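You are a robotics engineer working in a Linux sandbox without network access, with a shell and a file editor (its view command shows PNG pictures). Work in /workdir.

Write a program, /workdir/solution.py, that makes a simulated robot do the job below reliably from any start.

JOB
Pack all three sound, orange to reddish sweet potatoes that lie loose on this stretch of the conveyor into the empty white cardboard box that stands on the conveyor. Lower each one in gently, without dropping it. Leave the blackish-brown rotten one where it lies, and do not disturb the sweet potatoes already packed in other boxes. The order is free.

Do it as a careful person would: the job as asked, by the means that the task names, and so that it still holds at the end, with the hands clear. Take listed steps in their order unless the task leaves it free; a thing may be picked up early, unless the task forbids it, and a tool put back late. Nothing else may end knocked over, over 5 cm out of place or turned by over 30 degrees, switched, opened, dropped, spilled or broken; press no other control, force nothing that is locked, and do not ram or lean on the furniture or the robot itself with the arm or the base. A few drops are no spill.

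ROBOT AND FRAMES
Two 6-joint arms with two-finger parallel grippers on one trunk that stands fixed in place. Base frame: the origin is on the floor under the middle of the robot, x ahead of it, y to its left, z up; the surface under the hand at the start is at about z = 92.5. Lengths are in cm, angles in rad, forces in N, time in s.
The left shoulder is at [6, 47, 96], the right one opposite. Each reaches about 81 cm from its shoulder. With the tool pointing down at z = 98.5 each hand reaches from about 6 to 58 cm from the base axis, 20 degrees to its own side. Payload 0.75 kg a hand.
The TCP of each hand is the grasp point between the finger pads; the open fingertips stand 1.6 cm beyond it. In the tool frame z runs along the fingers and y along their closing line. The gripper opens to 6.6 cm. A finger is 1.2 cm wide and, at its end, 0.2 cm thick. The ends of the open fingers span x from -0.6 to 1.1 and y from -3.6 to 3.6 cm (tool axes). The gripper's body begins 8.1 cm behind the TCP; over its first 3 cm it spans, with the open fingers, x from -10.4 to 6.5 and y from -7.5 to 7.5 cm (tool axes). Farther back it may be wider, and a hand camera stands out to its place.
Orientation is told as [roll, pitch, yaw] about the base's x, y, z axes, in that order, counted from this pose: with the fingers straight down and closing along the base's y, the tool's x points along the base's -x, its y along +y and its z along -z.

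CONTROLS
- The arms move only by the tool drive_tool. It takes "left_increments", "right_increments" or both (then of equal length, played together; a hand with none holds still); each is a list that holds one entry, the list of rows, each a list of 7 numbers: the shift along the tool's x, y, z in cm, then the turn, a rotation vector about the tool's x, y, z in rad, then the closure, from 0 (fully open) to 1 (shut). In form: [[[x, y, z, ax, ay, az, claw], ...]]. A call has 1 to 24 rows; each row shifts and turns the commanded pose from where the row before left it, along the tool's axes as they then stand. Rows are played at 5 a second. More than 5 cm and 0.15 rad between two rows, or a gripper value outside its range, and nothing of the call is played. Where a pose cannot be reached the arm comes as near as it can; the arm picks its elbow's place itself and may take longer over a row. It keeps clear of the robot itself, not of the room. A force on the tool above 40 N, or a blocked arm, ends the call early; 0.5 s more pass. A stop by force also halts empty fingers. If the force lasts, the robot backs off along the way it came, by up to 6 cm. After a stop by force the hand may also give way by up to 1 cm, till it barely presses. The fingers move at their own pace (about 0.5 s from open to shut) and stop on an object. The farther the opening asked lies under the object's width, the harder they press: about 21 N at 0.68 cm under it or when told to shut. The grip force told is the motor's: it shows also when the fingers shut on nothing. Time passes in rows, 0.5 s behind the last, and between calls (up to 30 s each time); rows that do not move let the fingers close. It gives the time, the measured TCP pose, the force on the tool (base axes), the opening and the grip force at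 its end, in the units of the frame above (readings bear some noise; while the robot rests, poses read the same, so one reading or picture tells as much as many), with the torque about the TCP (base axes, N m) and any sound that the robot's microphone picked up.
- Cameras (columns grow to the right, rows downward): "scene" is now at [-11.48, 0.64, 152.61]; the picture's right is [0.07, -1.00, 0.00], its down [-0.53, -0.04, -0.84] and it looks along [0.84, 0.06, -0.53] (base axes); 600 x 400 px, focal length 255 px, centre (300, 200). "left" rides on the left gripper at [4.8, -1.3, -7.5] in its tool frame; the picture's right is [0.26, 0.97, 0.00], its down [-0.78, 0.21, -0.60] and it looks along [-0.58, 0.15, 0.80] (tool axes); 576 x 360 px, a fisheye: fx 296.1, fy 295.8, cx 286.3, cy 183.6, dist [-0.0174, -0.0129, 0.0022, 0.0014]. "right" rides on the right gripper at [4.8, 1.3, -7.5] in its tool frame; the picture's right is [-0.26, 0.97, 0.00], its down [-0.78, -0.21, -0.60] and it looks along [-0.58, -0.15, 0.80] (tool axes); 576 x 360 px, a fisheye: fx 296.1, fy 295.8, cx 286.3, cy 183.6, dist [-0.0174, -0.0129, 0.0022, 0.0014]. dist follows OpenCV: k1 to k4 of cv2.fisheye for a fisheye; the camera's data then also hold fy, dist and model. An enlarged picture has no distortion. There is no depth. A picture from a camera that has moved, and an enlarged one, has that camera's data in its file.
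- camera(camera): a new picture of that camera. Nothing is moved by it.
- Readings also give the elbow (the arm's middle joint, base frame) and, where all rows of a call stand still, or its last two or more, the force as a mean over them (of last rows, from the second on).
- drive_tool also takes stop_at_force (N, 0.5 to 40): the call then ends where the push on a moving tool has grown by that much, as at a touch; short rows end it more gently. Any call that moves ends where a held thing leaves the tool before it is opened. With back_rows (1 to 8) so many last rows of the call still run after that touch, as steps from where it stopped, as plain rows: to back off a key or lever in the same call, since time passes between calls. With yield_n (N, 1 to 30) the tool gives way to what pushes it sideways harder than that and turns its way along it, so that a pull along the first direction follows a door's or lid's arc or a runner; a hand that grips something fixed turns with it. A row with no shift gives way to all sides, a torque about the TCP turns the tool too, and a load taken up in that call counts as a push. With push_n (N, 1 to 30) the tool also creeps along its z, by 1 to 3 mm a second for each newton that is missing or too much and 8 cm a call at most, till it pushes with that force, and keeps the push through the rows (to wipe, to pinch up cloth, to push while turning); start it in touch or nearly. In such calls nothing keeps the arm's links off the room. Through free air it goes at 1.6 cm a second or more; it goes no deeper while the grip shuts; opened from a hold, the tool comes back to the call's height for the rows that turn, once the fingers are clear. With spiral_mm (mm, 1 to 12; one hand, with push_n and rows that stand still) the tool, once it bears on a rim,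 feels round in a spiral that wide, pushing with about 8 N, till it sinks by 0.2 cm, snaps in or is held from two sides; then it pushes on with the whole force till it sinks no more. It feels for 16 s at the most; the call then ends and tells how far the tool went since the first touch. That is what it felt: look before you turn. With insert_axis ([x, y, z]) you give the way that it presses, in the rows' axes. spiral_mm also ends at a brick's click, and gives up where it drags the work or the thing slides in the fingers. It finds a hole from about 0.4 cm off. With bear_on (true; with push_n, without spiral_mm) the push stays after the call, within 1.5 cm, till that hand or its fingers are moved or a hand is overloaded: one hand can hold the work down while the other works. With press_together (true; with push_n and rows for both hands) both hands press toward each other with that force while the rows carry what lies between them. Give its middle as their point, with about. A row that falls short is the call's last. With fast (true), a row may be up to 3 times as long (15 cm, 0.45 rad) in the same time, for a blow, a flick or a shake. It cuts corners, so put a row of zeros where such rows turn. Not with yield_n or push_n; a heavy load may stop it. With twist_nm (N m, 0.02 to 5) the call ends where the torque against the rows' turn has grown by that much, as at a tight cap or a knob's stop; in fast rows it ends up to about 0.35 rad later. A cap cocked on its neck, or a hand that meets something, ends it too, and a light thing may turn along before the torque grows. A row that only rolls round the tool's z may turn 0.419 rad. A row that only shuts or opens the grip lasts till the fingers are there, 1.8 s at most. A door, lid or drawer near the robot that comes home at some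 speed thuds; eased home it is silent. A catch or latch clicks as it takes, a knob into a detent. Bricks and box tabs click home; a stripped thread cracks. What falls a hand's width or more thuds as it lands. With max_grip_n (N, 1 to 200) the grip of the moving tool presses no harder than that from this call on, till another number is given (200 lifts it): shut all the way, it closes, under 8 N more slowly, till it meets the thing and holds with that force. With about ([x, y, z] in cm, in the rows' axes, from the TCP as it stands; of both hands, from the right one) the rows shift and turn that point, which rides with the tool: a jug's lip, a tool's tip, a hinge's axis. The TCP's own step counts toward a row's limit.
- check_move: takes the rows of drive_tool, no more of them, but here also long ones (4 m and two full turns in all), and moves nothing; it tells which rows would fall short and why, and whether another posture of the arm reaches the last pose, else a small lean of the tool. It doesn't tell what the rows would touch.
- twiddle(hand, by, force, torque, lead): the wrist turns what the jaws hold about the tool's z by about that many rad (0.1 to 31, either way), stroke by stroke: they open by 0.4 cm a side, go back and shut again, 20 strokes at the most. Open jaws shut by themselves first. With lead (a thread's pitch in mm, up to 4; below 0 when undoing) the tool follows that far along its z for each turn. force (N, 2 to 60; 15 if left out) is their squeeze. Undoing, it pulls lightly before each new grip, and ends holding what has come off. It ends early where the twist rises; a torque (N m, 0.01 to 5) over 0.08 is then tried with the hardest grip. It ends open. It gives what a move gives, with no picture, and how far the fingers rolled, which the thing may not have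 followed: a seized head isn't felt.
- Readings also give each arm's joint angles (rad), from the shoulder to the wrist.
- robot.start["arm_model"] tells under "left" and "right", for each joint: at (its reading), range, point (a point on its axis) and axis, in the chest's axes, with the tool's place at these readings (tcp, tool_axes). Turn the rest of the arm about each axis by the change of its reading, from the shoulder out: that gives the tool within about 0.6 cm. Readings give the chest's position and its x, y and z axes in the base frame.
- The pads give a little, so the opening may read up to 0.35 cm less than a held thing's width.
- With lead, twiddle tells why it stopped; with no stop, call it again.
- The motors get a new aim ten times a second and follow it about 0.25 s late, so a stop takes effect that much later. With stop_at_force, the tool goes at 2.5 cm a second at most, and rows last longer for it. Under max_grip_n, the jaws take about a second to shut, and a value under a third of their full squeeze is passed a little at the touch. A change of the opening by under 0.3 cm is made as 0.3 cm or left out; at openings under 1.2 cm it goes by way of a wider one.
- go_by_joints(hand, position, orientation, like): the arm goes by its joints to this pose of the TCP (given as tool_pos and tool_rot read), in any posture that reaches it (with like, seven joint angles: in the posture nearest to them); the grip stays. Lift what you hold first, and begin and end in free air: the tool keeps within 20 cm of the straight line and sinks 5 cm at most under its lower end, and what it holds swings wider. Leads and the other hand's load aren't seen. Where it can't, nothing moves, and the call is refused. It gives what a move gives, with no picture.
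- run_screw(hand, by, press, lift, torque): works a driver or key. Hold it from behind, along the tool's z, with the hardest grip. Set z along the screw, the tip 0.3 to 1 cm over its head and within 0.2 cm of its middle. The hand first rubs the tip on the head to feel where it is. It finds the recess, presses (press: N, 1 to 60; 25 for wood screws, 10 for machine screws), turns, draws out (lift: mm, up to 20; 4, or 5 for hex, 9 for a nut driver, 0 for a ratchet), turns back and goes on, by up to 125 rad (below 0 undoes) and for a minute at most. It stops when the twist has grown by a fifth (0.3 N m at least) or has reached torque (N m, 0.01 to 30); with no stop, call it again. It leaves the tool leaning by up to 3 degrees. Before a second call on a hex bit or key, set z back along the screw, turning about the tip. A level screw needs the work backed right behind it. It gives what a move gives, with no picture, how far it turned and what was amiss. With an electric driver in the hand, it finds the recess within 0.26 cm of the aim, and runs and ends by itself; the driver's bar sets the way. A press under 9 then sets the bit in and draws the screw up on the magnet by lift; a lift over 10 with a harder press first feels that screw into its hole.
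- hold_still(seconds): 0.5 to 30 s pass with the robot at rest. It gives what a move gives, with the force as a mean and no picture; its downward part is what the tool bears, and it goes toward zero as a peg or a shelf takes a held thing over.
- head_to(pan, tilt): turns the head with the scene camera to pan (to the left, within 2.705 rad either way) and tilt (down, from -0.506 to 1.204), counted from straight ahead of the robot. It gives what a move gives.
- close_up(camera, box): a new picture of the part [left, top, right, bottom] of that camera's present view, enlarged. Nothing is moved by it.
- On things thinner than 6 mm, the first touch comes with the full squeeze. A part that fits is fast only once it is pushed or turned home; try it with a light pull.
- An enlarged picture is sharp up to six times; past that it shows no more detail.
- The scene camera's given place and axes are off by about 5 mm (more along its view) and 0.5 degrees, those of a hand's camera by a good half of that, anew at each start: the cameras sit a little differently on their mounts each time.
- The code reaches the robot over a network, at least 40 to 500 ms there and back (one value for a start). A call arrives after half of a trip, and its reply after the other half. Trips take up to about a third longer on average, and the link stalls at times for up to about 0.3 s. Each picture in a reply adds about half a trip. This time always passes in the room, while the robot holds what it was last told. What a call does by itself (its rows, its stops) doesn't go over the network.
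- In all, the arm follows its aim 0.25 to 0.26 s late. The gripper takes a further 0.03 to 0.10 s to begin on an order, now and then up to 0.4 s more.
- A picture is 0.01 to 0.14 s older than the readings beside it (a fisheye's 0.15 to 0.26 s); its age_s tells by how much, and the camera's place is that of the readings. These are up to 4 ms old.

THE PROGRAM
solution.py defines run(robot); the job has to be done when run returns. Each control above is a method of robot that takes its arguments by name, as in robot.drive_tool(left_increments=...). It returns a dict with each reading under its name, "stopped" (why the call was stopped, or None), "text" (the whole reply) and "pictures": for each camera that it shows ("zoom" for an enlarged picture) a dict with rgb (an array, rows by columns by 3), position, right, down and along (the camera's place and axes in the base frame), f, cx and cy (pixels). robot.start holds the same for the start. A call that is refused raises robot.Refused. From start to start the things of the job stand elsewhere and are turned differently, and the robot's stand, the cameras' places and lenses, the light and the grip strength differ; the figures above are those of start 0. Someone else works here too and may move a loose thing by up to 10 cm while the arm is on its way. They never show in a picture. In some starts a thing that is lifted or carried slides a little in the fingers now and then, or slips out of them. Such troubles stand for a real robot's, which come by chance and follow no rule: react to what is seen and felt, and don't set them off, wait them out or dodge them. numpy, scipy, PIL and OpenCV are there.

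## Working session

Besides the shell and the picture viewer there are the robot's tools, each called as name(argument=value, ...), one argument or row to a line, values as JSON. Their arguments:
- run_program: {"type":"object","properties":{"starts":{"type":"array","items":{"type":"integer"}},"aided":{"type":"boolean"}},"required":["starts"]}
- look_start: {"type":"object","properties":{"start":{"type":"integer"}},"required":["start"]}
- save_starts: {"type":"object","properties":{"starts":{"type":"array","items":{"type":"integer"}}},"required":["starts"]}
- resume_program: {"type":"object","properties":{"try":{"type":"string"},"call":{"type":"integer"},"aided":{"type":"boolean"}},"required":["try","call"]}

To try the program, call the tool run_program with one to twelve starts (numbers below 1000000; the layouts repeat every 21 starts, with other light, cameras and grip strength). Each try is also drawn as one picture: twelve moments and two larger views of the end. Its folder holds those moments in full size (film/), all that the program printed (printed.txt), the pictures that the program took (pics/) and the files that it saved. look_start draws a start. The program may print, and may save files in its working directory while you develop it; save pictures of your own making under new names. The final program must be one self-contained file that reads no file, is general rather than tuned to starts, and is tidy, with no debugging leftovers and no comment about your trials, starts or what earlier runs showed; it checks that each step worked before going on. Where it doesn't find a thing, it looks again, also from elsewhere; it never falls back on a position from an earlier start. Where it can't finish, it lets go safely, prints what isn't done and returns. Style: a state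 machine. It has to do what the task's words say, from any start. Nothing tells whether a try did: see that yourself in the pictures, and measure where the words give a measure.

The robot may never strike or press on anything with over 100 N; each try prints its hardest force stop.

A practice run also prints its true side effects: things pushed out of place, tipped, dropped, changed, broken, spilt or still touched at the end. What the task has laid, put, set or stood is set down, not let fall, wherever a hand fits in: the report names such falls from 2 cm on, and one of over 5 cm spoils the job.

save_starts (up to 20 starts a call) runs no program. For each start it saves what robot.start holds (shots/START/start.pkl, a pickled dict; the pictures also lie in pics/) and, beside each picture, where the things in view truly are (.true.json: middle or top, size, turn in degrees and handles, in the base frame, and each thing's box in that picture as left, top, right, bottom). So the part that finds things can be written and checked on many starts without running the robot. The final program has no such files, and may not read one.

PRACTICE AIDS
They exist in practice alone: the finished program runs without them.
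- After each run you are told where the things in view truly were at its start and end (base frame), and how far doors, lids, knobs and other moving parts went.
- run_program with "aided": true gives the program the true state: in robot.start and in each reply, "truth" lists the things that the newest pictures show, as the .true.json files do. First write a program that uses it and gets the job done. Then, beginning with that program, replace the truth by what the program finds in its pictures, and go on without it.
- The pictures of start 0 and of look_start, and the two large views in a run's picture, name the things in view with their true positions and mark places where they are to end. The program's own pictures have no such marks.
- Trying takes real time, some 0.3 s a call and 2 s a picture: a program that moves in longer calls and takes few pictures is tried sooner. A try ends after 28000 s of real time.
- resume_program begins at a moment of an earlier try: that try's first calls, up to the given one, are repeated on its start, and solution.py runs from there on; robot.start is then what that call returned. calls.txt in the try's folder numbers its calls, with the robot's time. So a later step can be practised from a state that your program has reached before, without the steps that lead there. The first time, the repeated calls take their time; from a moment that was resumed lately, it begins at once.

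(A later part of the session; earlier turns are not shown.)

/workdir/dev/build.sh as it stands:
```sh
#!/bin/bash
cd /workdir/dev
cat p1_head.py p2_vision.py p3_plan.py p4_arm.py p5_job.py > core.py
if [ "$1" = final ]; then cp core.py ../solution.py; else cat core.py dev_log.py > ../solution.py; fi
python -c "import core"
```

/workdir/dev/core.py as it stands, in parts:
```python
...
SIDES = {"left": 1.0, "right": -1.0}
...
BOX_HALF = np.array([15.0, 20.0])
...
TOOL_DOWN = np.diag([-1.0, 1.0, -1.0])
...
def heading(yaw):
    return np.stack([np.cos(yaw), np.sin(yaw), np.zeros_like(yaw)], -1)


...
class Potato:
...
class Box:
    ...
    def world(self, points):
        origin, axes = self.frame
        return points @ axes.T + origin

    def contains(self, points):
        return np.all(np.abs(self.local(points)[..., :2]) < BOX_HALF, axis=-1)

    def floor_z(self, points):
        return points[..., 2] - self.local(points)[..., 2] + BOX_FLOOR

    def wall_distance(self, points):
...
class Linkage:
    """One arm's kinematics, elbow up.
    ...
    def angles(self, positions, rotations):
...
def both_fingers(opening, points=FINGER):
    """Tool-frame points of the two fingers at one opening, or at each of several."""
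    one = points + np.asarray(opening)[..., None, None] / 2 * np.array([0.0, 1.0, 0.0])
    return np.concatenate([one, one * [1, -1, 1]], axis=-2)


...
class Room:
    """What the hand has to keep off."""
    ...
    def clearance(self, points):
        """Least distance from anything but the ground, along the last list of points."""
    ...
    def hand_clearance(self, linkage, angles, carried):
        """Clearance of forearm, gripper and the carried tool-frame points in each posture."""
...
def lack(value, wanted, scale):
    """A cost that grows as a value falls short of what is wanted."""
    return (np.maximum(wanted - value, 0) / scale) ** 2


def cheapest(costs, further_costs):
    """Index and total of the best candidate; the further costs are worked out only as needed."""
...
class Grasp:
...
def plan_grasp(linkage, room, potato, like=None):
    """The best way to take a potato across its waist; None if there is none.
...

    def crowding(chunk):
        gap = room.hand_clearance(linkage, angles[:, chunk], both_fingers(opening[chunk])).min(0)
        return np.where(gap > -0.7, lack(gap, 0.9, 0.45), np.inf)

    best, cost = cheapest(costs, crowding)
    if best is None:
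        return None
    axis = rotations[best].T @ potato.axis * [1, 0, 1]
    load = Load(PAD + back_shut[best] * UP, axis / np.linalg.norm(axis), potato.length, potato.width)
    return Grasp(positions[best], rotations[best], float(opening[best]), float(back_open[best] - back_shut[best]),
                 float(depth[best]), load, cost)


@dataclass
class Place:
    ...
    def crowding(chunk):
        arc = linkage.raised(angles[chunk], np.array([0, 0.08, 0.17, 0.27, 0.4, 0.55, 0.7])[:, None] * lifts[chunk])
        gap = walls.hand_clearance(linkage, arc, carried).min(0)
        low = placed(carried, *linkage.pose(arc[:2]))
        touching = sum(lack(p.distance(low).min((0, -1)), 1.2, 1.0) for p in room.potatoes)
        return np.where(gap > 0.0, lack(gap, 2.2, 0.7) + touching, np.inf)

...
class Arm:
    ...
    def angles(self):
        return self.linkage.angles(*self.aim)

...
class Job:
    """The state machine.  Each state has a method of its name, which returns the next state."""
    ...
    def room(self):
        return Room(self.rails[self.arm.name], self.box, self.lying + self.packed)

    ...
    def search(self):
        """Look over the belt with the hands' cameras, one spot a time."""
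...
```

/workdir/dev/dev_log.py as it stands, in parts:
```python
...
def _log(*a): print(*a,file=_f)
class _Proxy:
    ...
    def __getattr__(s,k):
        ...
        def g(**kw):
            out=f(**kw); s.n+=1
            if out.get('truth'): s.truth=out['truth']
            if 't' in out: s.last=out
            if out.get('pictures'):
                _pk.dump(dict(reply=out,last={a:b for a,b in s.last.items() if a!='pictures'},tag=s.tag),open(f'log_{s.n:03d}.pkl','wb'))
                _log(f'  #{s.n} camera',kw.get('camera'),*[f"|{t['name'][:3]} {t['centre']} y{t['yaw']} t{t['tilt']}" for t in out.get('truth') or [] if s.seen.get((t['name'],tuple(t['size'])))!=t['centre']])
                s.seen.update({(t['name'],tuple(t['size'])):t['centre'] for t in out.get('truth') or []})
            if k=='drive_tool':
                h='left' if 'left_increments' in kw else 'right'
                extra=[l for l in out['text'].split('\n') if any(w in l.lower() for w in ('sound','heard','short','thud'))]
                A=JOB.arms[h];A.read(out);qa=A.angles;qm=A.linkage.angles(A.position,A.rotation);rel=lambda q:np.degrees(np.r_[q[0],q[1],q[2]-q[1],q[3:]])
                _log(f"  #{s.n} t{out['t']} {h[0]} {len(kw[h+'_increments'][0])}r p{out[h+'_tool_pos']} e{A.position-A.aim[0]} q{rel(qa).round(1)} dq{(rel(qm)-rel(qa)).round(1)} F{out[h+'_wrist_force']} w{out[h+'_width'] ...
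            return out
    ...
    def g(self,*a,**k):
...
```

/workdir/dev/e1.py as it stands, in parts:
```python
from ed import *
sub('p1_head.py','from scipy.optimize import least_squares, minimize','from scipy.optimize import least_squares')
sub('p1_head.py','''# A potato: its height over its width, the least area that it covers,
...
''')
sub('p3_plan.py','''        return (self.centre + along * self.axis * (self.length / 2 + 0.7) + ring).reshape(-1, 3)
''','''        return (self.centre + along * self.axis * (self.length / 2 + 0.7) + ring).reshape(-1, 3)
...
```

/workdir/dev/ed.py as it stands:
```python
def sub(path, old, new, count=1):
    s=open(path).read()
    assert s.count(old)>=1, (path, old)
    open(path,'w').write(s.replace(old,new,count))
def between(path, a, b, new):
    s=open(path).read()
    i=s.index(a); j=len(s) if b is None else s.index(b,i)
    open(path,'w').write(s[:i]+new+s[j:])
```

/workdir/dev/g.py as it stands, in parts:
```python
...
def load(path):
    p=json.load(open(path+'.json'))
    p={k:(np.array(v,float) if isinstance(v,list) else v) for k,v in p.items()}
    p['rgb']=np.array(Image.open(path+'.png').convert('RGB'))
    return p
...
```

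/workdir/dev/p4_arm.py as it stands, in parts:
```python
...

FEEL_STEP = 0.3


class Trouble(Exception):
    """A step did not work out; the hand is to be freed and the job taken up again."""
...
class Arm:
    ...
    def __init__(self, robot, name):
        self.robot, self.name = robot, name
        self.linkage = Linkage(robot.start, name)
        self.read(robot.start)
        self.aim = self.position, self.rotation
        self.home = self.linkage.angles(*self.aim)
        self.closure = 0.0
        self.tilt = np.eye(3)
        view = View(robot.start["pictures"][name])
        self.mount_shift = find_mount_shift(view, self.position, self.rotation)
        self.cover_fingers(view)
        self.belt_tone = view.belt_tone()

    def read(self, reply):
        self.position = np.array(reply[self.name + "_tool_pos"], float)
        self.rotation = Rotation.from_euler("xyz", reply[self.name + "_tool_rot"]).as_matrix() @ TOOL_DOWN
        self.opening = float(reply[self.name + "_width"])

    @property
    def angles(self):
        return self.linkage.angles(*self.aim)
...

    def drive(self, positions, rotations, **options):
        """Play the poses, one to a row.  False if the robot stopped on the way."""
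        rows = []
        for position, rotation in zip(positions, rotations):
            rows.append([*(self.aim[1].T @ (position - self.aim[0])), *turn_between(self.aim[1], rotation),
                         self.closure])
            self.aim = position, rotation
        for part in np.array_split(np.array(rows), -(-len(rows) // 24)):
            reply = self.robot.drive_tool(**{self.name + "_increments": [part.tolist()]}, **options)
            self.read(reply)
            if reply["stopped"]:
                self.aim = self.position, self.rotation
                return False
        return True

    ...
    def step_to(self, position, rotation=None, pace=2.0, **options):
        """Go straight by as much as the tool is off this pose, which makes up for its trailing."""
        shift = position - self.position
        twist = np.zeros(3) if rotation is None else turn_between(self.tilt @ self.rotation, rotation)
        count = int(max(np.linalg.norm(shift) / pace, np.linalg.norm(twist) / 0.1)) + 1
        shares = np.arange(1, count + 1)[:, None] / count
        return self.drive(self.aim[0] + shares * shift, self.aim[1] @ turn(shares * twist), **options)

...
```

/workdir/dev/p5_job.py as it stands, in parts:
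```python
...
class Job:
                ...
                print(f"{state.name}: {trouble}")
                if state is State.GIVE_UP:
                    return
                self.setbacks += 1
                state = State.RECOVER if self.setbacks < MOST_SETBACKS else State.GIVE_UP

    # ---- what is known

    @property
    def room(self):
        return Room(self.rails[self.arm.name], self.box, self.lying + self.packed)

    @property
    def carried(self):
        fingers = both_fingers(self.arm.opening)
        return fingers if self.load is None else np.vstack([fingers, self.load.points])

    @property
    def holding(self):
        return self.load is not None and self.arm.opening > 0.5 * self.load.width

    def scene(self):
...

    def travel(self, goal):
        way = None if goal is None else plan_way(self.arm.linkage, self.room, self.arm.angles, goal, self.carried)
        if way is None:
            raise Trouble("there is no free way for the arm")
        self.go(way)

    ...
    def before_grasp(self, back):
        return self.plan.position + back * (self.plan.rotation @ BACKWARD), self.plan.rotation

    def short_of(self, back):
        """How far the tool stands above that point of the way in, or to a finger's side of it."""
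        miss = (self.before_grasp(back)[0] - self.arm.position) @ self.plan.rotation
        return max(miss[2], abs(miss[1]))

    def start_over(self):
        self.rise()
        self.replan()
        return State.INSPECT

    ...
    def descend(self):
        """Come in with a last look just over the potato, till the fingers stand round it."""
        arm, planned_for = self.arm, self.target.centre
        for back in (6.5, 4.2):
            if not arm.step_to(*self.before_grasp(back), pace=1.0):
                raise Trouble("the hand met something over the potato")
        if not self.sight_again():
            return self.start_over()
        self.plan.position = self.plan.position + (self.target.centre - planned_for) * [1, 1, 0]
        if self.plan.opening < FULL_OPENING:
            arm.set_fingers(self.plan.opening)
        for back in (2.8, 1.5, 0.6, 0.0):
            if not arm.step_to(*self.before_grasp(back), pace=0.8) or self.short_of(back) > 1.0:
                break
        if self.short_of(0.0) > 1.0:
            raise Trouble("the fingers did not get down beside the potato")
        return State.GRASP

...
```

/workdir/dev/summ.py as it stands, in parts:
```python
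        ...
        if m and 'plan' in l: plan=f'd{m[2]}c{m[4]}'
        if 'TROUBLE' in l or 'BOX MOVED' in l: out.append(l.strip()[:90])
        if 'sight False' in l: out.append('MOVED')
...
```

```bash
cd /workdir/dev; cat > t14.py <<'E'
import re,glob,numpy as np
R=[]
for run in sorted(glob.glob('../runs/00[89]_*')+glob.glob('../runs/01*')):
    st=''
    for l in open(run+'/trace.txt'):
        if l[0]!=' ': st=l.strip()
        m=re.search(r'#(\d+) .* p\[(.*?)\] e\[(.*?)\].*F\[(.*?)\]',l)
        if m and st=='DESCEND':
            R.append((*np.array(m[3].split(),float),eval(m[4])[2],eval(m[2])[2],run[8:],m[1]))
A=np.array([r[:5] for r in R])
print(len(A));print(np.percentile(A[:,2],[1,10,50,90,99,100]),np.percentile(A[:,3],[1,10,50,90,99,100]))
for r in sorted(R,key=lambda r:-r[2])[:25]: print(r)
E
python t14.py
```

```text
716
[-1.8685 -1.21    0.29    0.51    0.6185  0.65  ] [-7.185  0.45   5.7    7.1    7.985  9.9  ]
(np.float64(0.16), np.float64(-0.04), np.float64(0.65), 6.8, 94.53, '009_start34', '46')
(np.float64(0.06), np.float64(-0.15), np.float64(0.65), 6.1, 95.96, '010_start36', '46')
(np.float64(0.13), np.float64(-0.05), np.float64(0.65), 6.4, 96.07, '011_start109', '12')
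(np.float64(-0.0), np.float64(-0.12), np.float64(0.64), 6.1, 97.3, '010_start36', '45')
(np.float64(0.1), np.float64(0.13), np.float64(0.63), 6.9, 95.1, '011_start109', '44')
(np.float64(0.14), np.float64(0.05), np.float64(0.62), 7.4, 97.26, '009_start25', '44')
(np.float64(0.09), np.float64(-0.01), np.float64(0.62), 6.6, 97.21, '011_start101', '14')
(np.float64(0.07), np.float64(0.07), np.float64(0.62), 3.7, 101.03, '011_start109', '39')
(np.float64(0.06), np.float64(0.06), np.float64(0.61), 7.9, 101.03, '009_start34', '40')
(np.float64(0.09), np.float64(0.11), np.float64(0.61), 6.7, 94.65, '011_start100', '46')
(np.float64(0.11), np.float64(0.05), np.float64(0.61), 7.1, 98.55, '011_start109', '40')
(np.float64(0.1), np.float64(0.06), np.float64(0.6), 7.6, 98.66, '009_start25', '42')
(np.float64(0.08), np.float64(0.09), np.float64(0.6), 8.0, 97.27, '009_start34', '43')
(np.float64(0.08), np.float64(0.02), np.float64(0.6), 5.5, 96.03, '011_start100', '12')
(np.float64(0.1), np.float64(0.13), np.float64(0.6), 7.1, 100.82, '011_start110', '8')
(np.float64(-0.07), np.float64(-0.11), np.float64(0.59), 6.6, 98.72, '010_start36', '43')
(np.float64(0.11), np.float64(0.01), np.float64(0.59), 6.9, 100.28, '011_start101', '12')
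(np.float64(0.18), np.float64(0.03), np.float64(0.59), 7.9, 95.09, '011_start110', '13')
(np.float64(0.12), np.float64(0.12), np.float64(0.58), 6.7, 101.0, '009_start25', '41')
(np.float64(-0.01), np.float64(0.13), np.float64(0.58), 7.6, 101.99, '009_start25', '75')
(np.float64(0.04), np.float64(0.14), np.float64(0.58), 7.1, 98.61, '009_start34', '41')
(np.float64(0.14), np.float64(0.02), np.float64(0.58), 7.6, 95.93, '009_start34', '44')
(np.float64(-0.04), np.float64(0.09), np.float64(0.58), 6.2, 100.87, '010_start1234', '8')
(np.float64(0.3), np.float64(-0.17), np.float64(0.58), 6.2, 95.23, '010_start48', '45')
(np.float64(0.09), np.float64(0.03), np.float64(0.58), 5.5, 95.01, '011_start100', '13')
```

```bash
cd /workdir/dev; cat > t15.py <<'E'
import re,glob,sys,numpy as np
for run in sorted(sum([glob.glob('/workdir/runs/'+a) for a in sys.argv[1:]],[])):
    st='';ly=[];o=[];W=[]
    for l in open(run+'/trace.txt'):
        if l[0]!=' ':
            st=l.strip()
            if st=='SURVEY': ly=[]
            if st=='RELEASE' and W: o.append(f'dw{max(W)-min(W):.2f} |');W=[]
        m=re.match(r'    \[(.*?)\] y',l)
        if m and st=='SURVEY': ly.append(np.array(m[1].split(),float))
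        m=re.match(r'  sight \S+ \[(.*?)\] y',l)
        if m:
            c=np.array(m[1].split(),float)
            if st=='INSPECT' and ly: o.append(f'{min(np.linalg.norm(c-p) for p in ly):.1f}')
        m=re.search(r' w(\S+) g(\S+)',l)
        if m and st in('GRASP','LIFT','CARRY','LOWER') and float(m[2])>10: W.append(float(m[1]))
    print(run.split('/')[-1],*o)
E
python t15.py '009_*' '01*' | grep -v start27; cat ../runs/011_start101/printed.txt; head -30 ../runs/011_start101/calls.txt; ls ../runs/011_start101
```

```text
009_start23 1.5 dw0.00 | 0.7 dw0.00 | 1.8 dw0.00 |
009_start24 1.2 dw0.02 | 1.0 dw0.00 | 0.7 dw0.04 |
009_start25 0.9 dw0.00 | 1.5 dw0.00 | 1.3 dw0.04 |
009_start28 1.3 dw0.03 | 1.1 dw0.00 | 1.7 dw0.02 |
009_start29 0.9 dw0.00 | 0.9 dw0.03 | 0.7 dw0.00 |
009_start31 0.9 dw0.07 | 1.9 dw0.00 | 2.0 dw0.00 |
009_start32 0.9 dw0.00 | 0.6 dw0.00 | 0.6 dw0.00 |
009_start33 2.4 dw0.00 | 1.1 dw0.00 | 1.5 dw0.00 |
009_start34 1.7 dw0.00 | 2.4 dw0.00 | 2.6 2.4 dw0.00 |
010_start1234 0.8 dw0.00 | 0.6 dw0.00 | 0.7 dw0.03 |
010_start31415 1.4 dw0.00 | 0.7 dw0.03 | 0.7 dw0.02 |
010_start36 3.1 dw0.03 | 1.1 dw0.00 | 1.6 dw0.00 |
010_start37 1.2 dw0.02 | 2.5 dw0.02 | 1.7 dw0.03 |
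010_start38 2.0 dw0.00 | 1.7 2.1 dw0.03 | 1.7 dw0.04 |
010_start39 2.2 dw0.00 | 0.2 dw0.00 | 0.4 dw0.06 |
010_start40 1.5 dw0.00 | 0.7 dw0.00 | 1.2 dw0.00 |
010_start41 2.2 2.3 dw0.02 | 1.3 dw0.00 | 1.4 dw0.02 |
010_start48 1.1 dw0.00 | 1.0 dw0.00 | 0.6 dw0.02 |
010_start5555 0.3 dw0.03 | 0.4 dw0.00 | 0.6 dw0.00 |
010_start77777 1.2 dw0.02 | 2.6 dw0.00 | 2.0 dw0.00 |
010_start90210 1.0 dw0.00 | 0.5 dw0.03 | 0.4 dw0.03 |
011_start100 2.3 dw0.03 | 1.0 dw0.03 | 0.9 dw0.02 |
011_start101 2.0 2.1 dw0.00 | 2.6 dw0.04 | 2.9 dw0.00 |
011_start102 2.4 dw0.00 | 1.2 dw0.00 | 1.1 dw0.01 |
011_start103 3.5 dw0.02 | 1.2 dw0.00 | 1.3 dw0.00 |
011_start104 0.4 dw0.02 | 0.5 dw0.03 | 0.7 dw0.01 |
011_start105 0.8 dw0.03 | 1.6 dw0.00 | 1.3 1.3 1.3 dw0.00 |
011_start106 1.0 dw0.00 | 1.0 dw0.00 | 1.1 dw0.03 |
011_start107 0.8 dw0.00 | 0.7 dw0.04 | 1.5 2.7 dw0.00 |
011_start108 1.0 dw0.00 | 0.7 dw0.00 | 0.2 dw0.04 |
011_start109 1.6 dw0.02 | 1.7 dw0.00 | 1.6 dw0.00 |
011_start110 0.8 dw0.00 | 1.6 dw0.00 | 1.9 dw0.00 |
011_start111 1.0 dw0.03 | 1.6 dw0.00 | 0.7 dw0.03 |
All 3 sound sweet potatoes are in the box.
1 1.3 s head_to
2 1.5 s camera
3 6.9 s drive_tool
4 7.1 s camera
5 7.7 s camera
6 9.5 s drive_tool
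7 9.7 s camera
8 10.3 s camera
9 12.5 s drive_tool
10 12.6 s camera
11 14.2 s drive_tool
12 15.5 s drive_tool
13 15.7 s camera
14 17.4 s drive_tool
15 18.4 s drive_tool
16 19.5 s drive_tool
17 20.4 s drive_tool
18 22.7 s drive_tool
19 25.0 s drive_tool
20 29.0 s drive_tool
21 29.2 s camera
22 32.7 s drive_tool
23 33.6 s drive_tool
24 34.5 s drive_tool
25 35.3 s drive_tool
26 36.2 s drive_tool
27 37.0 s drive_tool
28 37.9 s drive_tool
29 39.8 s drive_tool
30 42.5 s drive_tool
calls.txt
film
film.png
log_000.pkl
log_002.pkl
log_004.pkl
log_005.pkl
log_007.pkl
log_008.pkl
log_010.pkl
log_013.pkl
log_021.pkl
log_033.pkl
log_036.pkl
log_038.pkl
log_039.pkl
log_041.pkl
log_044.pkl
log_054.pkl
log_066.pkl
log_069.pkl
log_071.pkl
log_072.pkl
log_074.pkl
log_077.pkl
log_086.pkl
log_098.pkl
log_101.pkl
pics
printed.txt
solution.py
trace.txt
```

```bash
cd /workdir/dev; cat > e3.py <<'E'
from ed import *
f='p5_job.py'
sub(f,'''    def start_over(self):''','''    def come_to(self, back):
        """Step to that point of the way in, again while slack keeps the tool short of it.  False if it is held up."""
        for _ in range(3):
            if not self.arm.step_to(*self.before_grasp(back), pace=0.9) or self.arm.held_up:
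                return False
            if self.short_of(back) < 0.6:
                break
        return True

    def start_over(self):''')
sub(f,'''        for back in (6.5, 4.2):
            if not arm.step_to(*self.before_grasp(back), pace=1.0):
                raise Trouble("the hand met something over the potato")
''','''        if not (self.come_to(6.5) and self.come_to(4.2)):
            raise Trouble("the hand met something over the potato")
''')
sub(f,'''            if not arm.step_to(*self.before_grasp(back), pace=0.8) or self.short_of(back) > 1.0:
                break
''','''            if not self.come_to(back):
                break
''')
sub('p4_arm.py','''    def drive(self''','''    @property
    def held_up(self):
        """Whether the tool stands higher over its aim than the joints' friction can keep it."""
        return self.position[2] - self.aim[0][2] > FRICTION_LAG

    def drive(self''')
sub('p4_arm.py','FEEL_STEP = 0.3\n','FEEL_STEP = 0.3\nFRICTION_LAG = 1.1\n')
E
python e3.py; ./build.sh
cat > t16.py <<'E'
"""graspability map: rows = distance from rail, columns = gap to the box wall; letters = share of yaws without a plan"""
from t3 import *
d=pickle.load(open('../shots/0/start.pkl','rb'));L={h:Linkage(d,h) for h in SIDES}
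l,w=(13.5,3.8) if sys.argv[1]=='long' else (7.7,4.4)
for bx,by in eval(sys.argv[2]):
    box=Box(bx,by,0);xr=bx-15.5;print('box',bx,by,sys.argv[1])
    for dx in (2.3,4,7,12,18,22,26.5,33,40):
        o=f'{dx:5.1f} '
        for dy in (2.3,3.5,5,7,10,20,35):
            s=''
            for yaw in np.radians([0,45,90,135]):
                p=Potato(np.array([xr+dx,by+20+dy,92.5+.42*w]),yaw,l,w)
                pts=p.centre+np.linspace(-1,1,5)[:,None]*p.axis*(l-w)/2
                if min(box.wall_distance(pts).min(),pts[:,0].min()-xr,np.abs(pts[:,0]-xr-29.7).min()-.3)<w/2-.1: s+=' ';continue
                g=plan_grasp(L['left'],Room(xr,box,[]),p)
                s+='X' if g is None else str(min(9,int(g.cost/2)))
            o+=s+' | '
        print(o,flush=True)
E
(python t16.py long '[(48.5,0),(53.5,-5)]' > a.txt & python t16.py short '[(48.5,0),(43.5,5)]' > b.txt; wait); cat a.txt b.txt
```

```text
box 48.5 0 long
  2.3      |      |      |   6  |   5  |   5  |   5  | 
  4.0      |      |      |   1  |   1  |   1  |   1  | 
  7.0 X    | 5    | 2    | 0000 | 0000 | 0000 | 0000 | 
 12.0 X    | 5    | 2    | 0000 | 0000 | 0000 | 0000 | 
 18.0 X    | 5    | 2    | 0000 | 0000 | 0000 | 0000 | 
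 22.0 X    | 5    | 2    | 0011 | 0001 | 0000 | 0000 | 
 26.5      |      |      |   7  |   7  |   7  |   7  | 
 33.0   6  |   6  |   6  |   6  |   5  |   5  |   5  | 
 40.0 9X9X | 7X95 | 5X73 | 3672 | 2361 | 0141 | 0141 | 
box 53.5 -5 long
  2.3      |      |      |   6  |   5  |   5  |   5  | 
  4.0      |      |      |   1  |   1  |   1  |   1  | 
  7.0 X    | 5    | 2    | 0000 | 0000 | 0000 | 0000 | 
 12.0 X    | 5    | 2    | 0000 | 0000 | 0000 | 0000 | 
 18.0 X    | 5    | 2    | 0000 | 0000 | 0000 | 0000 | 
 22.0 X    | 7    | 2    | 1011 | 0001 | 0000 | 0000 | 
 26.5      |      |      |   8  |   8  |   8  |   7  | 
 33.0   9  |   9  |   9  |   8  |   8  |   7  |   7  | 
 40.0 XXXX | XXXX | XXXX | XXXX | XXXX | X9X6 | X6X6 | 
box 48.5 0 short
  2.3      |      |   8  |   7  |   7  |   7  |   7  | 
  4.0 X    | 64 4 | 1122 | 0011 | 0010 | 0010 | 0010 | 
  7.0 X    | 62 2 | 1001 | 0000 | 0000 | 0000 | 0000 | 
 12.0 X    | 62 2 | 1000 | 0000 | 0000 | 0000 | 0000 | 
 18.0 X    | 62 2 | 1000 | 0000 | 0000 | 0000 | 0000 | 
 22.0 X    | 62 2 | 1001 | 0001 | 0000 | 0000 | 0000 | 
 26.5      |      |   6  |   6  |   6  |   6  |   6  | 
 33.0   6  |   6  |   5  |   5  |   5  |   5  |   5  | 
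 40.0 7X8X | 6X76 | 4X62 | 2651 | 1251 | 0131 | 0131 | 
box 43.5 5 short
  2.3      |      |   8  |   7  |   7  |   7  |   7  | 
  4.0 X    | 64 4 | 1122 | 0011 | 0010 | 0010 | 0010 | 
  7.0 X    | 62 2 | 1001 | 0000 | 0000 | 0000 | 0000 | 
 12.0 X    | 62 2 | 1000 | 0000 | 0000 | 0000 | 0000 | 
 18.0 X    | 62 2 | 1000 | 0000 | 0000 | 0000 | 0000 | 
 22.0 X    | 62 2 | 1001 | 0001 | 0000 | 0000 | 0000 | 
 26.5      |      |   5  |   5  |   5  |   5  |   5  | 
 33.0   5  |   5  |   5  |   5  |   4  |   4  |   4  | 
 40.0 1311 | 0210 | 0110 | 0110 | 0010 | 0010 | 0010 | 
```

```bash
cd /workdir/dev; cat > e4.py <<'E'
from ed import *
sub('p1_head.py','''    def floor_z(self''','''    def pushed(self, point, distance):
        """The box as it stands once pushed so far away from a point beside it."""
        local = self.local(point)
        axis = np.argmax(np.abs(local[:2]) - BOX_HALF)
        x, y, _ = self.world(-distance * np.sign(local[axis]) * np.eye(3)[axis])
        return Box(x, y, self.yaw)

    def floor_z(self''')
sub('p3_plan.py','''    def crowding(chunk):
        gap = room.hand_clearance(linkage, angles[:, chunk], both_fingers(opening[chunk])).min(0)
        return np.where(gap > -0.7, lack(gap, 0.9, 0.45), np.inf)

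    best, cost = cheapest(costs, crowding)
    if best is None:
        return None
''','''    def crowding(chunk):
        gap = roomier.hand_clearance(linkage, angles[:, chunk], both_fingers(opening[chunk])).min(0)
        return np.where(gap > -0.7, lack(gap, 0.9, 0.45), np.inf)

    # The box is light: it gives way to a finger that has to get in between it and the potato.
    for give in (0.0, 1.0, 2.0):
        roomier = replace(room, box=room.box.pushed(potato.centre, give))
        best, cost = cheapest(costs + 15.0 * give, crowding)
        if best is not None:
            break
    else:
        return None
''')
E
python e4.py
cat > dev_fault.py <<'E'


# ================= fault injection (development only)
_rng=np.random.default_rng(int(_tm.time()*1000)%2**31)
class _Faulty:
    def __init__(s,r): s._r=r; s.start=r.start; s.Refused=r.Refused; s.slip=None
    def __getattr__(s,k): return getattr(s._r,k)
    def drive_tool(s,**kw):
        key=[k for k in kw if k.endswith('increments')][0];rows=kw[key][0]
        if s.slip is None or JOB.robot.tag!=s.slip[0] or JOB.load is None: return s._r.drive_tool(**kw)
        n=max(1,int(len(rows)*s.slip[1]));s.slip=None
        _log('  FAULT slip at row',n,'of',len(rows))
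        out=dict(s._r.drive_tool(**{key:[rows[:n]+[[0]*6+[0.0]]*2+[[0]*6+[1.0]]*2]}));out['stopped']='the held thing left the tool';return out
def _shift(job,d):
    for _ in range(200):
        v=d*heading(np.array(_rng.uniform(0,6.28)));p=replace(job.target,centre=job.target.centre+v,yaw=job.target.yaw+_rng.uniform(-.5,.5))
        if job.room.clearance(p.centre[None])>3.5 and p.centre[0]>job.rails[job.arm.name] and p.centre[0]<job.rails[job.arm.name]+26 and not job.box.contains(p.centre):
            g=plan_grasp(job.arm.linkage,job.room,p,job.plan.rotation)
            if g: job.target,job.plan=p,g; _log('  FAULT shift',v); return
def _before(name):
    f=getattr(Job,name)
    def g(self):
        _count[name]=_count.get(name,0)+1
        for kind,nth,val in _faults:
            if kind.split('_')[1]!=name or nth!=_count[name]: continue
            if kind.startswith('slip'): self.robot._r.slip=(name,val)
            if kind.startswith('move'): _shift(self,2+8*val)
            if kind.startswith('box'): self.box=Box(self.box.x+_rng.uniform(0,3),self.box.y+_rng.choice([-1,1])*(3+6*val),_rng.uniform(-.2,.2)); _log('  FAULT box')
        return f(self)
    setattr(Job,name,g)
_count={}
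_faults=[(str(k),int(_rng.integers(1,4)),float(_rng.uniform(.15,1))) for k in _rng.choice(KINDS,NFAULT,replace=False)]
_log('  FAULTS',_faults)
for _n in ('inspect','approach','descend','lift','carry','lower'): _before(_n)
def run(robot):
    global JOB
    JOB=Job(_Proxy(_Faulty(robot))); JOB.run()
E
cat > build.sh <<'E'
#!/bin/bash
cd /workdir/dev
cat p1_head.py p2_vision.py p3_plan.py p4_arm.py p5_job.py > core.py
if [ "$1" = final ]; then cp core.py ../solution.py
elif [ "$1" = fault ]; then (cat core.py dev_log.py; echo; echo "KINDS=$2; NFAULT=$3"; cat dev_fault.py) > ../solution.py
else cat core.py dev_log.py > ../solution.py; fi
python -c "import core"
E
./build.sh fault "['slip_lift','slip_carry','slip_carry']" 2; sed -i "s/if 'TROUBLE' in l or/if 'FAULT ' in l or 'TROUBLE' in l or/" summ.py;  python t16.py long '[(48.5,0)]'
```

```text
box 48.5 0 long
  2.3      |      |      |   6  |   5  |   5  |   5  | 
  4.0      |      |      |   1  |   1  |   1  |   1  | 
  7.0 9    | 5    | 2    | 0000 | 0000 | 0000 | 0000 | 
 12.0 9    | 5    | 2    | 0000 | 0000 | 0000 | 0000 | 
 18.0 9    | 5    | 2    | 0000 | 0000 | 0000 | 0000 | 
 22.0 9    | 5    | 2    | 0011 | 0001 | 0000 | 0000 | 
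 26.5      |      |      |   7  |   7  |   7  |   7  | 
 33.0   6  |   6  |   6  |   6  |   5  |   5  |   5  | 
 40.0 9X99 | 7X95 | 5X73 | 3672 | 2361 | 0141 | 0141 | 
```

run_program(
  starts=[200,201,202,203,204,205,206,207],
  aided=true,
)

```text
start 200: the program ran to its end; ended at 333 s after 251 calls; force stops 0; side effects: potato was dropped, not set down; potato was dropped, not set down; picture: runs/012_start200/film.png
truly, at the start (base frame, cm): sweet potato middle [47.7, -35.1, 94.1], turned -9.0 degrees; empty sweet potato box middle [53.2, 0.0, 100.3], turned 90.0 degrees; sweet potato middle [48.0, 38.0, 94.4], turned 117.0 degrees; sweet potato middle [57.8, 29.6, 94.4], turned 131.0 degrees; rotten sweet potato middle [92.7, 22.1, 94.1], turned 16.0 degrees
truly, at the end (base frame, cm): sweet potato middle [49.9, -26.8, 93.9], turned -10.0 degrees; empty sweet potato box middle [53.1, 0.0, 100.3], turned 90.0 degrees; sweet potato middle [43.9, 11.1, 94.6], turned -175.0 degrees; sweet potato middle [54.4, 6.9, 95.6], turned -62.0 degrees; rotten sweet potato middle [92.7, 22.1, 94.1], turned 16.0 degrees
CARRY: the arm was stopped on its way
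DESCEND: the fingers did not get down beside the potato
CARRY: the arm was stopped on its way
DESCEND: the fingers did not get down beside the potato
DESCEND: the hand met something over the potato
DESCEND: the hand met something over the potato
DESCEND: the hand met something over the potato
DESCEND: the hand met something over the potato
DESCEND: the hand met something over the potato
DESCEND: the hand met something over the potato
DESCEND: the hand met something over the potato
DESCEND: the hand met something over the potato
DESCEND: the fingers did not get down beside the potato
DESCEND: the hand met something over the potato
DESCEND: the hand met something over the potato
DESCEND: the hand met something over the potato
Not done: 2 of 3 sound sweet potatoes were seen in the box.

start 201: the program ran to its end; ended at 366 s after 253 calls; force stops 0; side effects: none; picture: runs/012_start201/film.png
truly, at the start (base frame, cm): sweet potato middle [50.4, -42.4, 94.1], turned 146.0 degrees; empty sweet potato box middle [48.2, -5.0, 100.3], turned 90.0 degrees; sweet potato middle [38.9, 36.4, 94.4], turned -35.0 degrees; sweet potato middle [52.8, 24.6, 94.4], turned 131.0 degrees; rotten sweet potato middle [74.7, 17.8, 94.1], turned -67.0 degrees
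truly, at the end (base frame, cm): sweet potato middle [46.9, -16.3, 95.1], turned -133.0 degrees; empty sweet potato box middle [48.5, -6.3, 100.4], turned 90.0 degrees; sweet potato middle [53.3, -0.6, 96.0], turned -114.0 degrees; sweet potato middle [44.8, 2.9, 95.4], turned -88.0 degrees; rotten sweet potato middle [74.7, 17.8, 94.1], turned -67.0 degrees
CARRY: the arm was stopped on its way
DESCEND: the fingers did not get down beside the potato
LIFT: the arm was stopped on its way
DESCEND: the fingers did not get down beside the potato
DESCEND: the fingers did not get down beside the potato
All 3 sound sweet potatoes are in the box.

start 202: the program ran to its end; ended at 320 s after 240 calls; force stops 0; side effects: none; picture: runs/012_start202/film.png
truly, at the start (base frame, cm): sweet potato middle [37.7, -23.5, 94.1], turned 17.0 degrees; empty sweet potato box middle [43.2, 5.0, 100.3], turned 90.0 degrees; sweet potato middle [39.0, 43.8, 94.4], turned -6.0 degrees; sweet potato middle [47.8, 34.6, 94.4], turned 131.0 degrees; rotten sweet potato middle [67.7, 38.6, 94.1], turned -23.0 degrees
truly, at the end (base frame, cm): sweet potato middle [44.8, -2.4, 95.3], turned 55.0 degrees; empty sweet potato box middle [43.2, 5.0, 100.3], turned 90.0 degrees; sweet potato middle [48.7, 12.8, 95.7], turned -137.0 degrees; sweet potato middle [39.7, 14.7, 95.5], turned 134.0 degrees; rotten sweet potato middle [67.7, 38.6, 94.1], turned -23.0 degrees
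CARRY: the arm was stopped on its way
CARRY: the arm was stopped on its way
DESCEND: the hand met something over the potato
DESCEND: the hand met something over the potato
LIFT: the arm was stopped on its way
DESCEND: the fingers did not get down beside the potato
All 3 sound sweet potatoes are in the box.

start 203: the program ran to its end; ended at 341 s after 235 calls; force stops 0; side effects: potato was dropped, not set down; potato was dropped, not set down; picture: runs/012_start203/film.png
truly, at the start (base frame, cm): sweet potato middle [47.6, -34.8, 94.1], turned 102.0 degrees; empty sweet potato box middle [48.2, 0.0, 100.3], turned 90.0 degrees; sweet potato middle [39.1, 41.2, 94.4], turned 13.0 degrees; sweet potato middle [52.8, 29.6, 94.4], turned 131.0 degrees
truly, at the end (base frame, cm): sweet potato middle [46.3, -8.1, 95.1], turned 45.0 degrees; empty sweet potato box middle [48.2, 0.0, 100.3], turned 90.0 degrees; sweet potato middle [49.9, 22.9, 94.6], turned -23.0 degrees; sweet potato middle [48.4, 41.3, 94.5], turned -172.0 degrees
CARRY: the arm was stopped on its way
CARRY: the arm was stopped on its way
DESCEND: the hand met something over the potato
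DESCEND: the hand met something over the potato
DESCEND: the hand met something over the potato
DESCEND: the hand met something over the potato
DESCEND: the hand met something over the potato
DESCEND: the hand met something over the potato
DESCEND: the hand met something over the potato
DESCEND: the hand met something over the potato
DESCEND: the hand met something over the potato
DESCEND: the hand met something over the potato
DESCEND: the hand met something over the potato
DESCEND: the hand met something over the potato
DESCEND: the hand met something over the potato
DESCEND: the hand met something over the potato
Not done: 1 of 3 sound sweet potatoes were seen in the box.

start 204: the program ran to its end; ended at 255 s after 156 calls; force stops 0; side effects: none; picture: runs/012_start204/film.png
truly, at the start (base frame, cm): sweet potato middle [42.8, -42.5, 94.1], turned -109.0 degrees; empty sweet potato box middle [43.2, -5.0, 100.3], turned 90.0 degrees; sweet potato middle [35.7, 35.3, 94.4], turned 56.0 degrees; sweet potato middle [47.8, 24.6, 94.4], turned 131.0 degrees; rotten sweet potato middle [83.6, 22.3, 94.1], turned 63.0 degrees
truly, at the end (base frame, cm): sweet potato middle [42.1, -14.9, 95.2], turned -136.0 degrees; empty sweet potato box middle [43.1, -5.0, 100.3], turned 90.0 degrees; sweet potato middle [40.4, 3.4, 95.3], turned -48.0 degrees; sweet potato middle [46.2, -0.7, 95.7], turned 154.0 degrees; rotten sweet potato middle [83.6, 22.3, 94.1], turned 63.0 degrees
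LIFT: the arm was stopped on its way
CARRY: the arm was stopped on its way
All 3 sound sweet potatoes are in the box.

start 205: the program ran to its end; ended at 372 s after 261 calls; force stops 0; side effects: potato was dropped, not set down; picture: runs/012_start205/film.png
truly, at the start (base frame, cm): sweet potato middle [39.0, -34.2, 94.1], turned -161.0 degrees; empty sweet potato box middle [43.2, 0.0, 100.3], turned 90.0 degrees; sweet potato middle [34.4, 36.3, 94.4], turned 112.0 degrees; sweet potato middle [47.8, 29.6, 94.4], turned 131.0 degrees
truly, at the end (base frame, cm): sweet potato middle [39.4, -32.8, 94.1], turned -160.0 degrees; empty sweet potato box middle [43.2, 0.0, 100.3], turned 90.0 degrees; sweet potato middle [37.8, 3.5, 95.2], turned 179.0 degrees; sweet potato middle [44.3, 8.5, 95.6], turned -87.0 degrees; rotten sweet potato middle [74.8, 20.6, 94.1], turned -167.0 degrees
CARRY: the arm was stopped on its way
DESCEND: the hand met something over the potato
DESCEND: the hand met something over the potato
DESCEND: the hand met something over the potato
DESCEND: the hand met something over the potato
DESCEND: the hand met something over the potato
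DESCEND: the hand met something over the potato
DESCEND: the hand met something over the potato
DESCEND: the hand met something over the potato
DESCEND: the hand met something over the potato
DESCEND: the hand met something over the potato
DESCEND: the hand met something over the potato
DESCEND: the hand met something over the potato
DESCEND: the hand met something over the potato
DESCEND: the hand met something over the potato
DESCEND: the hand met something over the potato
Not done: 2 of 3 sound sweet potatoes were seen in the box.

start 206: the program ran to its end; ended at 503 s after 346 calls; force stops 0; side effects: potato was dropped, not set down; picture: runs/012_start206/film.png
truly, at the start (base frame, cm): sweet potato middle [51.6, -34.6, 94.1], turned 82.0 degrees; empty sweet potato box middle [48.2, 5.0, 100.3], turned 90.0 degrees; sweet potato middle [38.2, 36.3, 94.4], turned -77.0 degrees; sweet potato middle [52.8, 34.6, 94.4], turned 131.0 degrees
truly, at the end (base frame, cm): sweet potato middle [45.1, -0.8, 95.1], turned 93.0 degrees; empty sweet potato box middle [48.0, 5.0, 100.3], turned 90.0 degrees; sweet potato middle [45.2, 32.5, 94.4], turned 103.0 degrees; sweet potato middle [53.6, 12.3, 95.8], turned 35.0 degrees; rotten sweet potato middle [71.3, 22.4, 94.1], turned -14.0 degrees
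CARRY: the arm was stopped on its way
DESCEND: the hand met something over the potato
CARRY: the arm was stopped on its way
DESCEND: the fingers did not get down beside the potato
DESCEND: the hand met something over the potato
DESCEND: the hand met something over the potato
DESCEND: the hand met something over the potato
DESCEND: the hand met something over the potato
DESCEND: the hand met something over the potato
DESCEND: the hand met something over the potato
DESCEND: the hand met something over the potato
DESCEND: the hand met something over the potato
DESCEND: the hand met something over the potato
DESCEND: the hand met something over the potato
DESCEND: the hand met something over the potato
DESCEND: the hand met something over the potato
Not done: 2 of 3 sound sweet potatoes were seen in the box.

start 207: the program ran to its end; ended at 390 s after 278 calls; force stops 0; side effects: potato was dropped, not set down; potato was dropped, not set down; picture: runs/012_start207/film.png
truly, at the start (base frame, cm): sweet potato middle [49.4, -32.9, 94.1], turned -109.0 degrees; empty sweet potato box middle [48.2, 0.0, 100.3], turned 90.0 degrees; sweet potato middle [39.2, 29.5, 94.4], turned -80.0 degrees; sweet potato middle [52.8, 29.6, 94.4], turned 131.0 degrees; rotten sweet potato middle [84.1, 38.3, 94.1], turned 131.0 degrees
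truly, at the end (base frame, cm): sweet potato middle [46.6, -10.0, 95.1], turned -135.0 degrees; empty sweet potato box middle [48.2, 0.0, 100.3], turned 90.0 degrees; sweet potato middle [54.0, 24.4, 94.5], turned -44.0 degrees; rotten sweet potato middle [84.1, 38.3, 94.1], turned 131.0 degrees
CARRY: the arm was stopped on its way
CARRY: the arm was stopped on its way
DESCEND: the hand met something over the potato
DESCEND: the hand met something over the potato
DESCEND: the hand met something over the potato
DESCEND: the hand met something over the potato
DESCEND: the hand met something over the potato
DESCEND: the hand met something over the potato
DESCEND: the hand met something over the potato
DESCEND: the hand met something over the potato
DESCEND: the hand met something over the potato
DESCEND: the hand met something over the potato
DESCEND: the hand met something over the potato
DESCEND: the hand met something over the potato
DESCEND: the hand met something over the potato
DESCEND: the hand met something over the potato
Not done: 2 of 3 sound sweet potatoes were seen in the box.
```

```bash
cd /workdir/dev; cut -c1-200 ../runs/012_start205/trace.txt | sed 's/ q\[.*\] F/ F/' | sed -n '/FAULT slip/,$p' | head -50; python - <<'E'
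import pickle
d=pickle.load(open('/workdir/runs/012_start205/log_000.pkl','rb'));print([k for k in d]);print(d['left_joint angles'])
E
```

```text
  FAULT slip at row 2 of 10
  #19 t24.3 r 10r p[40.58, -31.69, 103.45] e[ -0.5  -20.7  -10.87] F[-0.6, -1.1, -8.4] w0.0 g23.7 the held thing left the tool
  TROUBLE carry the arm was stopped on its way
RECOVER
  #20 t26.4 r 7r p[40.24, -31.85, 111.91] e[-0.07 -0.09  0.46] F[-5.9, -4.0, -11.3] w0.0 g24.0 
COUNT
  #21 t28.9 r 3r p[40.24, -31.85, 111.94] e[-0.07 -0.09  0.49] F[-1.1, -0.9, -2.3] w6.6 g0.1 
  #22 t32.3 r 12r p[37.08, -17.01, 122.21] e[-0.58 -0.24  1.23] F[-13.1, -14.1, -18.8] w6.6 g0.0 
  #23 camera right |swe [39.4, -32.8, 94.1] y-160.0 t0
  packed
RETIRE
  #24 t36.2 r 15r p[30.08, -46.99, 116.29] e[ 0.05 -0.01  0.49] F[11.8, -0.2, 11.1] w6.6 g0.0 
SURVEY
  #26 camera scene
  box [43.2   0.15  0.34] {'left': 27.8, 'right': 27.8} 
    [34.34 35.87 94.3 ] y111 7.8x4.5 s0.22 
    [ 39.51 -32.27  94.3 ] y-160 13.6x3.7 s0.18 
    [48.03 29.45 94.3 ] y136 8.0x4.6 s0.37*
CHOOSE
INSPECT
  #27 t42.6 l 12r p[34.15, 39.77, 110.73] e[-0.03  0.18  0.47] F[0.8, 0.9, 6.8] w6.6 g0.1 
  #28 camera scene
  #29 camera left
  plan [35.28 36.61 94.67] z[-0.07 -0.03 -1.  ] y[ 0.92  0.39 -0.07] o6.6 d1.4 s0.1 c0.1
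  sight State.APPROACH [35.16 36.83 94.37] y113 7.5x4.3 s0.30 tilt [0. 0. 0.] rail 28.6 True
APPROACH
  #30 t45.5 l 5r p[35.16, 38.61, 103.17] e[0.02 0.14 0.52] F[0.2, 0.6, 6.2] w6.6 g0.0 
  #31 camera left
  sight True [34.87 36.03 94.32] y112 7.5x4.4 s0.33 tilt [-2.05  1.15  0.  ] rail 28.3 True
  plan [34.98 35.81 94.62] z[-0.07 -0.03 -1.  ] y[ 0.92  0.38 -0.07] o6.6 d1.3 s0.0 c0.1
DESCEND
  #32 t47.6 l 3r p[34.91, 37.24, 101.06] e[0.04 0.07 0.48] F[0.5, 0.5, 5.7] w6.6 g0.0 
  #33 t48.8 l 3r p[34.91, 36.79, 98.79] e[0.03 0.07 0.47] F[1.1, 0.8, 6.7] w6.6 g0.1 
  #34 camera left
  sight True [34.94 35.82 94.34] y113 7.6x4.4 s0.27 tilt [-2.76  0.99  0.  ] rail 28.4 True
  #35 t50.3 l 2r p[34.99, 36.23, 97.37] e[0.   0.05 0.43] F[-0.3, 0.5, 5.5] w6.6 g0.0 
  #36 t51.4 l 2r p[35.09, 36.02, 96.21] e[0.06 0.13 0.52] F[-0.7, 0.1, 6.8] w6.6 g0.1 
  #37 t52.4 l 2r p[35.14, 35.73, 95.23] e[0.15 0.12 0.54] F[1.1, 0.3, 6.5] w6.6 g0.0 
  #38 t53.3 l 1r p[35.07, 35.54, 94.53] e[0.17 0.06 0.45] F[0.5, 0.9, 7.0] w6.6 g0.0 
GRASP
  #39 t55.8 l 7r p[35.03, 35.54, 94.44] e[0.13 0.06 0.36] F[0.1, 1.3, 6.8] w4.19 g32.8 
  #40 camera left |swe [34.5, 36.3, 94.4] y112.0 t1
LIFT
  #41 t58.4 l 8r p[35.41, 35.38, 100.92] e[ 0.05  0.07 -1.14] F[1.9, -2.0, -9.0] w4.19 g32.9 
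  #42 camera left |swe [34.9, 36.2, 100.9] y112.0 t2
CARRY
  #43 t62.9 l 13r p[36.95, 5.76, 114.19] e[-0.01  0.12 -0.12] F[-13.3, 18.8, -15.0] w4.19 g33.1 
  #44 camera scene |swe [35.9, 5.8, 113.8] y180.0 t16
  place [38.84  3.12 95.62] z[ 0.  0. -1.] c0.9
LOWER
['stopped', 'text', 't', 'left_tool_pos', 'left_tool_rot', 'left_wrist_force', 'left_wrist_torque', 'left_width', 'left_gripper_force', 'left_joint angles', 'left_elbow', 'right_tool_pos', 'right_tool_rot', 'right_wrist_force', 'right_wrist_torque', 'right_width', 'right_gripper_force', 'right_joint angles', 'right_elbow', 'chest position', 'chest axes', 'head pan, tilt', 'truth', 'pictures', 'arm_model']
[-0.002, -0.337, 0.0, 1.585, 0.002, 1.901, -0.003]
```

```bash
cd /workdir/dev; cat > e5.py <<'E'
from ed import *
f='p4_arm.py'
between(f,'    @property\n    def held_up','    def drive(self','')
sub(f,'FRICTION_LAG = 1.1\n','MOST_FRICTION = 14.0\n')
sub(f,'''        self.opening = float(reply[self.name + "_width"])
''','''        self.opening = float(reply[self.name + "_width"])
        self.joints = list(reply[self.name + "_joint angles"])
        self.held_up = reply[self.name + "_wrist_force"][2] > MOST_FRICTION
''')
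sub(f,'''        self.closure = 0.0
''','''        self.adrift = False
        self.closure = 0.0
''')
sub(f,'''                self.aim = self.position, self.rotation
                return False
        return True
''','''                self.aim, self.adrift = (self.position, self.rotation), True
                return False
        return True

    def anchor(self):
        """In free air, tell the arm its aim anew if a stop has left that uncertain."""
        if self.adrift:
            self.adrift = False
            orientation = Rotation.from_matrix(self.aim[1] @ TOOL_DOWN).as_euler("xyz")
            self.read(self.robot.go_by_joints(hand=self.name, position=self.aim[0].tolist(),
                                              orientation=orientation.tolist(), like=self.joints))
''')
f='p5_job.py'
sub(f,'''    def travel(self, goal):
''','''    def travel(self, goal):
        self.arm.anchor()
''')
sub(f,'''            if not self.arm.step_to(*self.before_grasp(back), pace=0.9) or self.arm.held_up:
                return False
            if self.short_of(back) < 0.6:
                break
        return True
''','''            if not self.arm.step_to(*self.before_grasp(back), pace=0.9):
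                return False
            if self.short_of(back) < 0.6:
                return True
            if self.arm.held_up:
                return False
        return self.short_of(back) < 1.0
''')
sub('dev_log.py','''            if k=='drive_tool':''','''            if k=='go_by_joints':
                A=JOB.arms[kw['hand']];A.read(out);_log(f"  #{s.n} t{out['t']} ANCHOR e{A.position-A.aim[0]}",out['stopped'] or '',A.joints,kw['like'])
            if k=='drive_tool':''')
E
python e5.py; ./build.sh fault "['slip_lift','slip_carry','slip_carry']" 2
```

```text
(no output)
```

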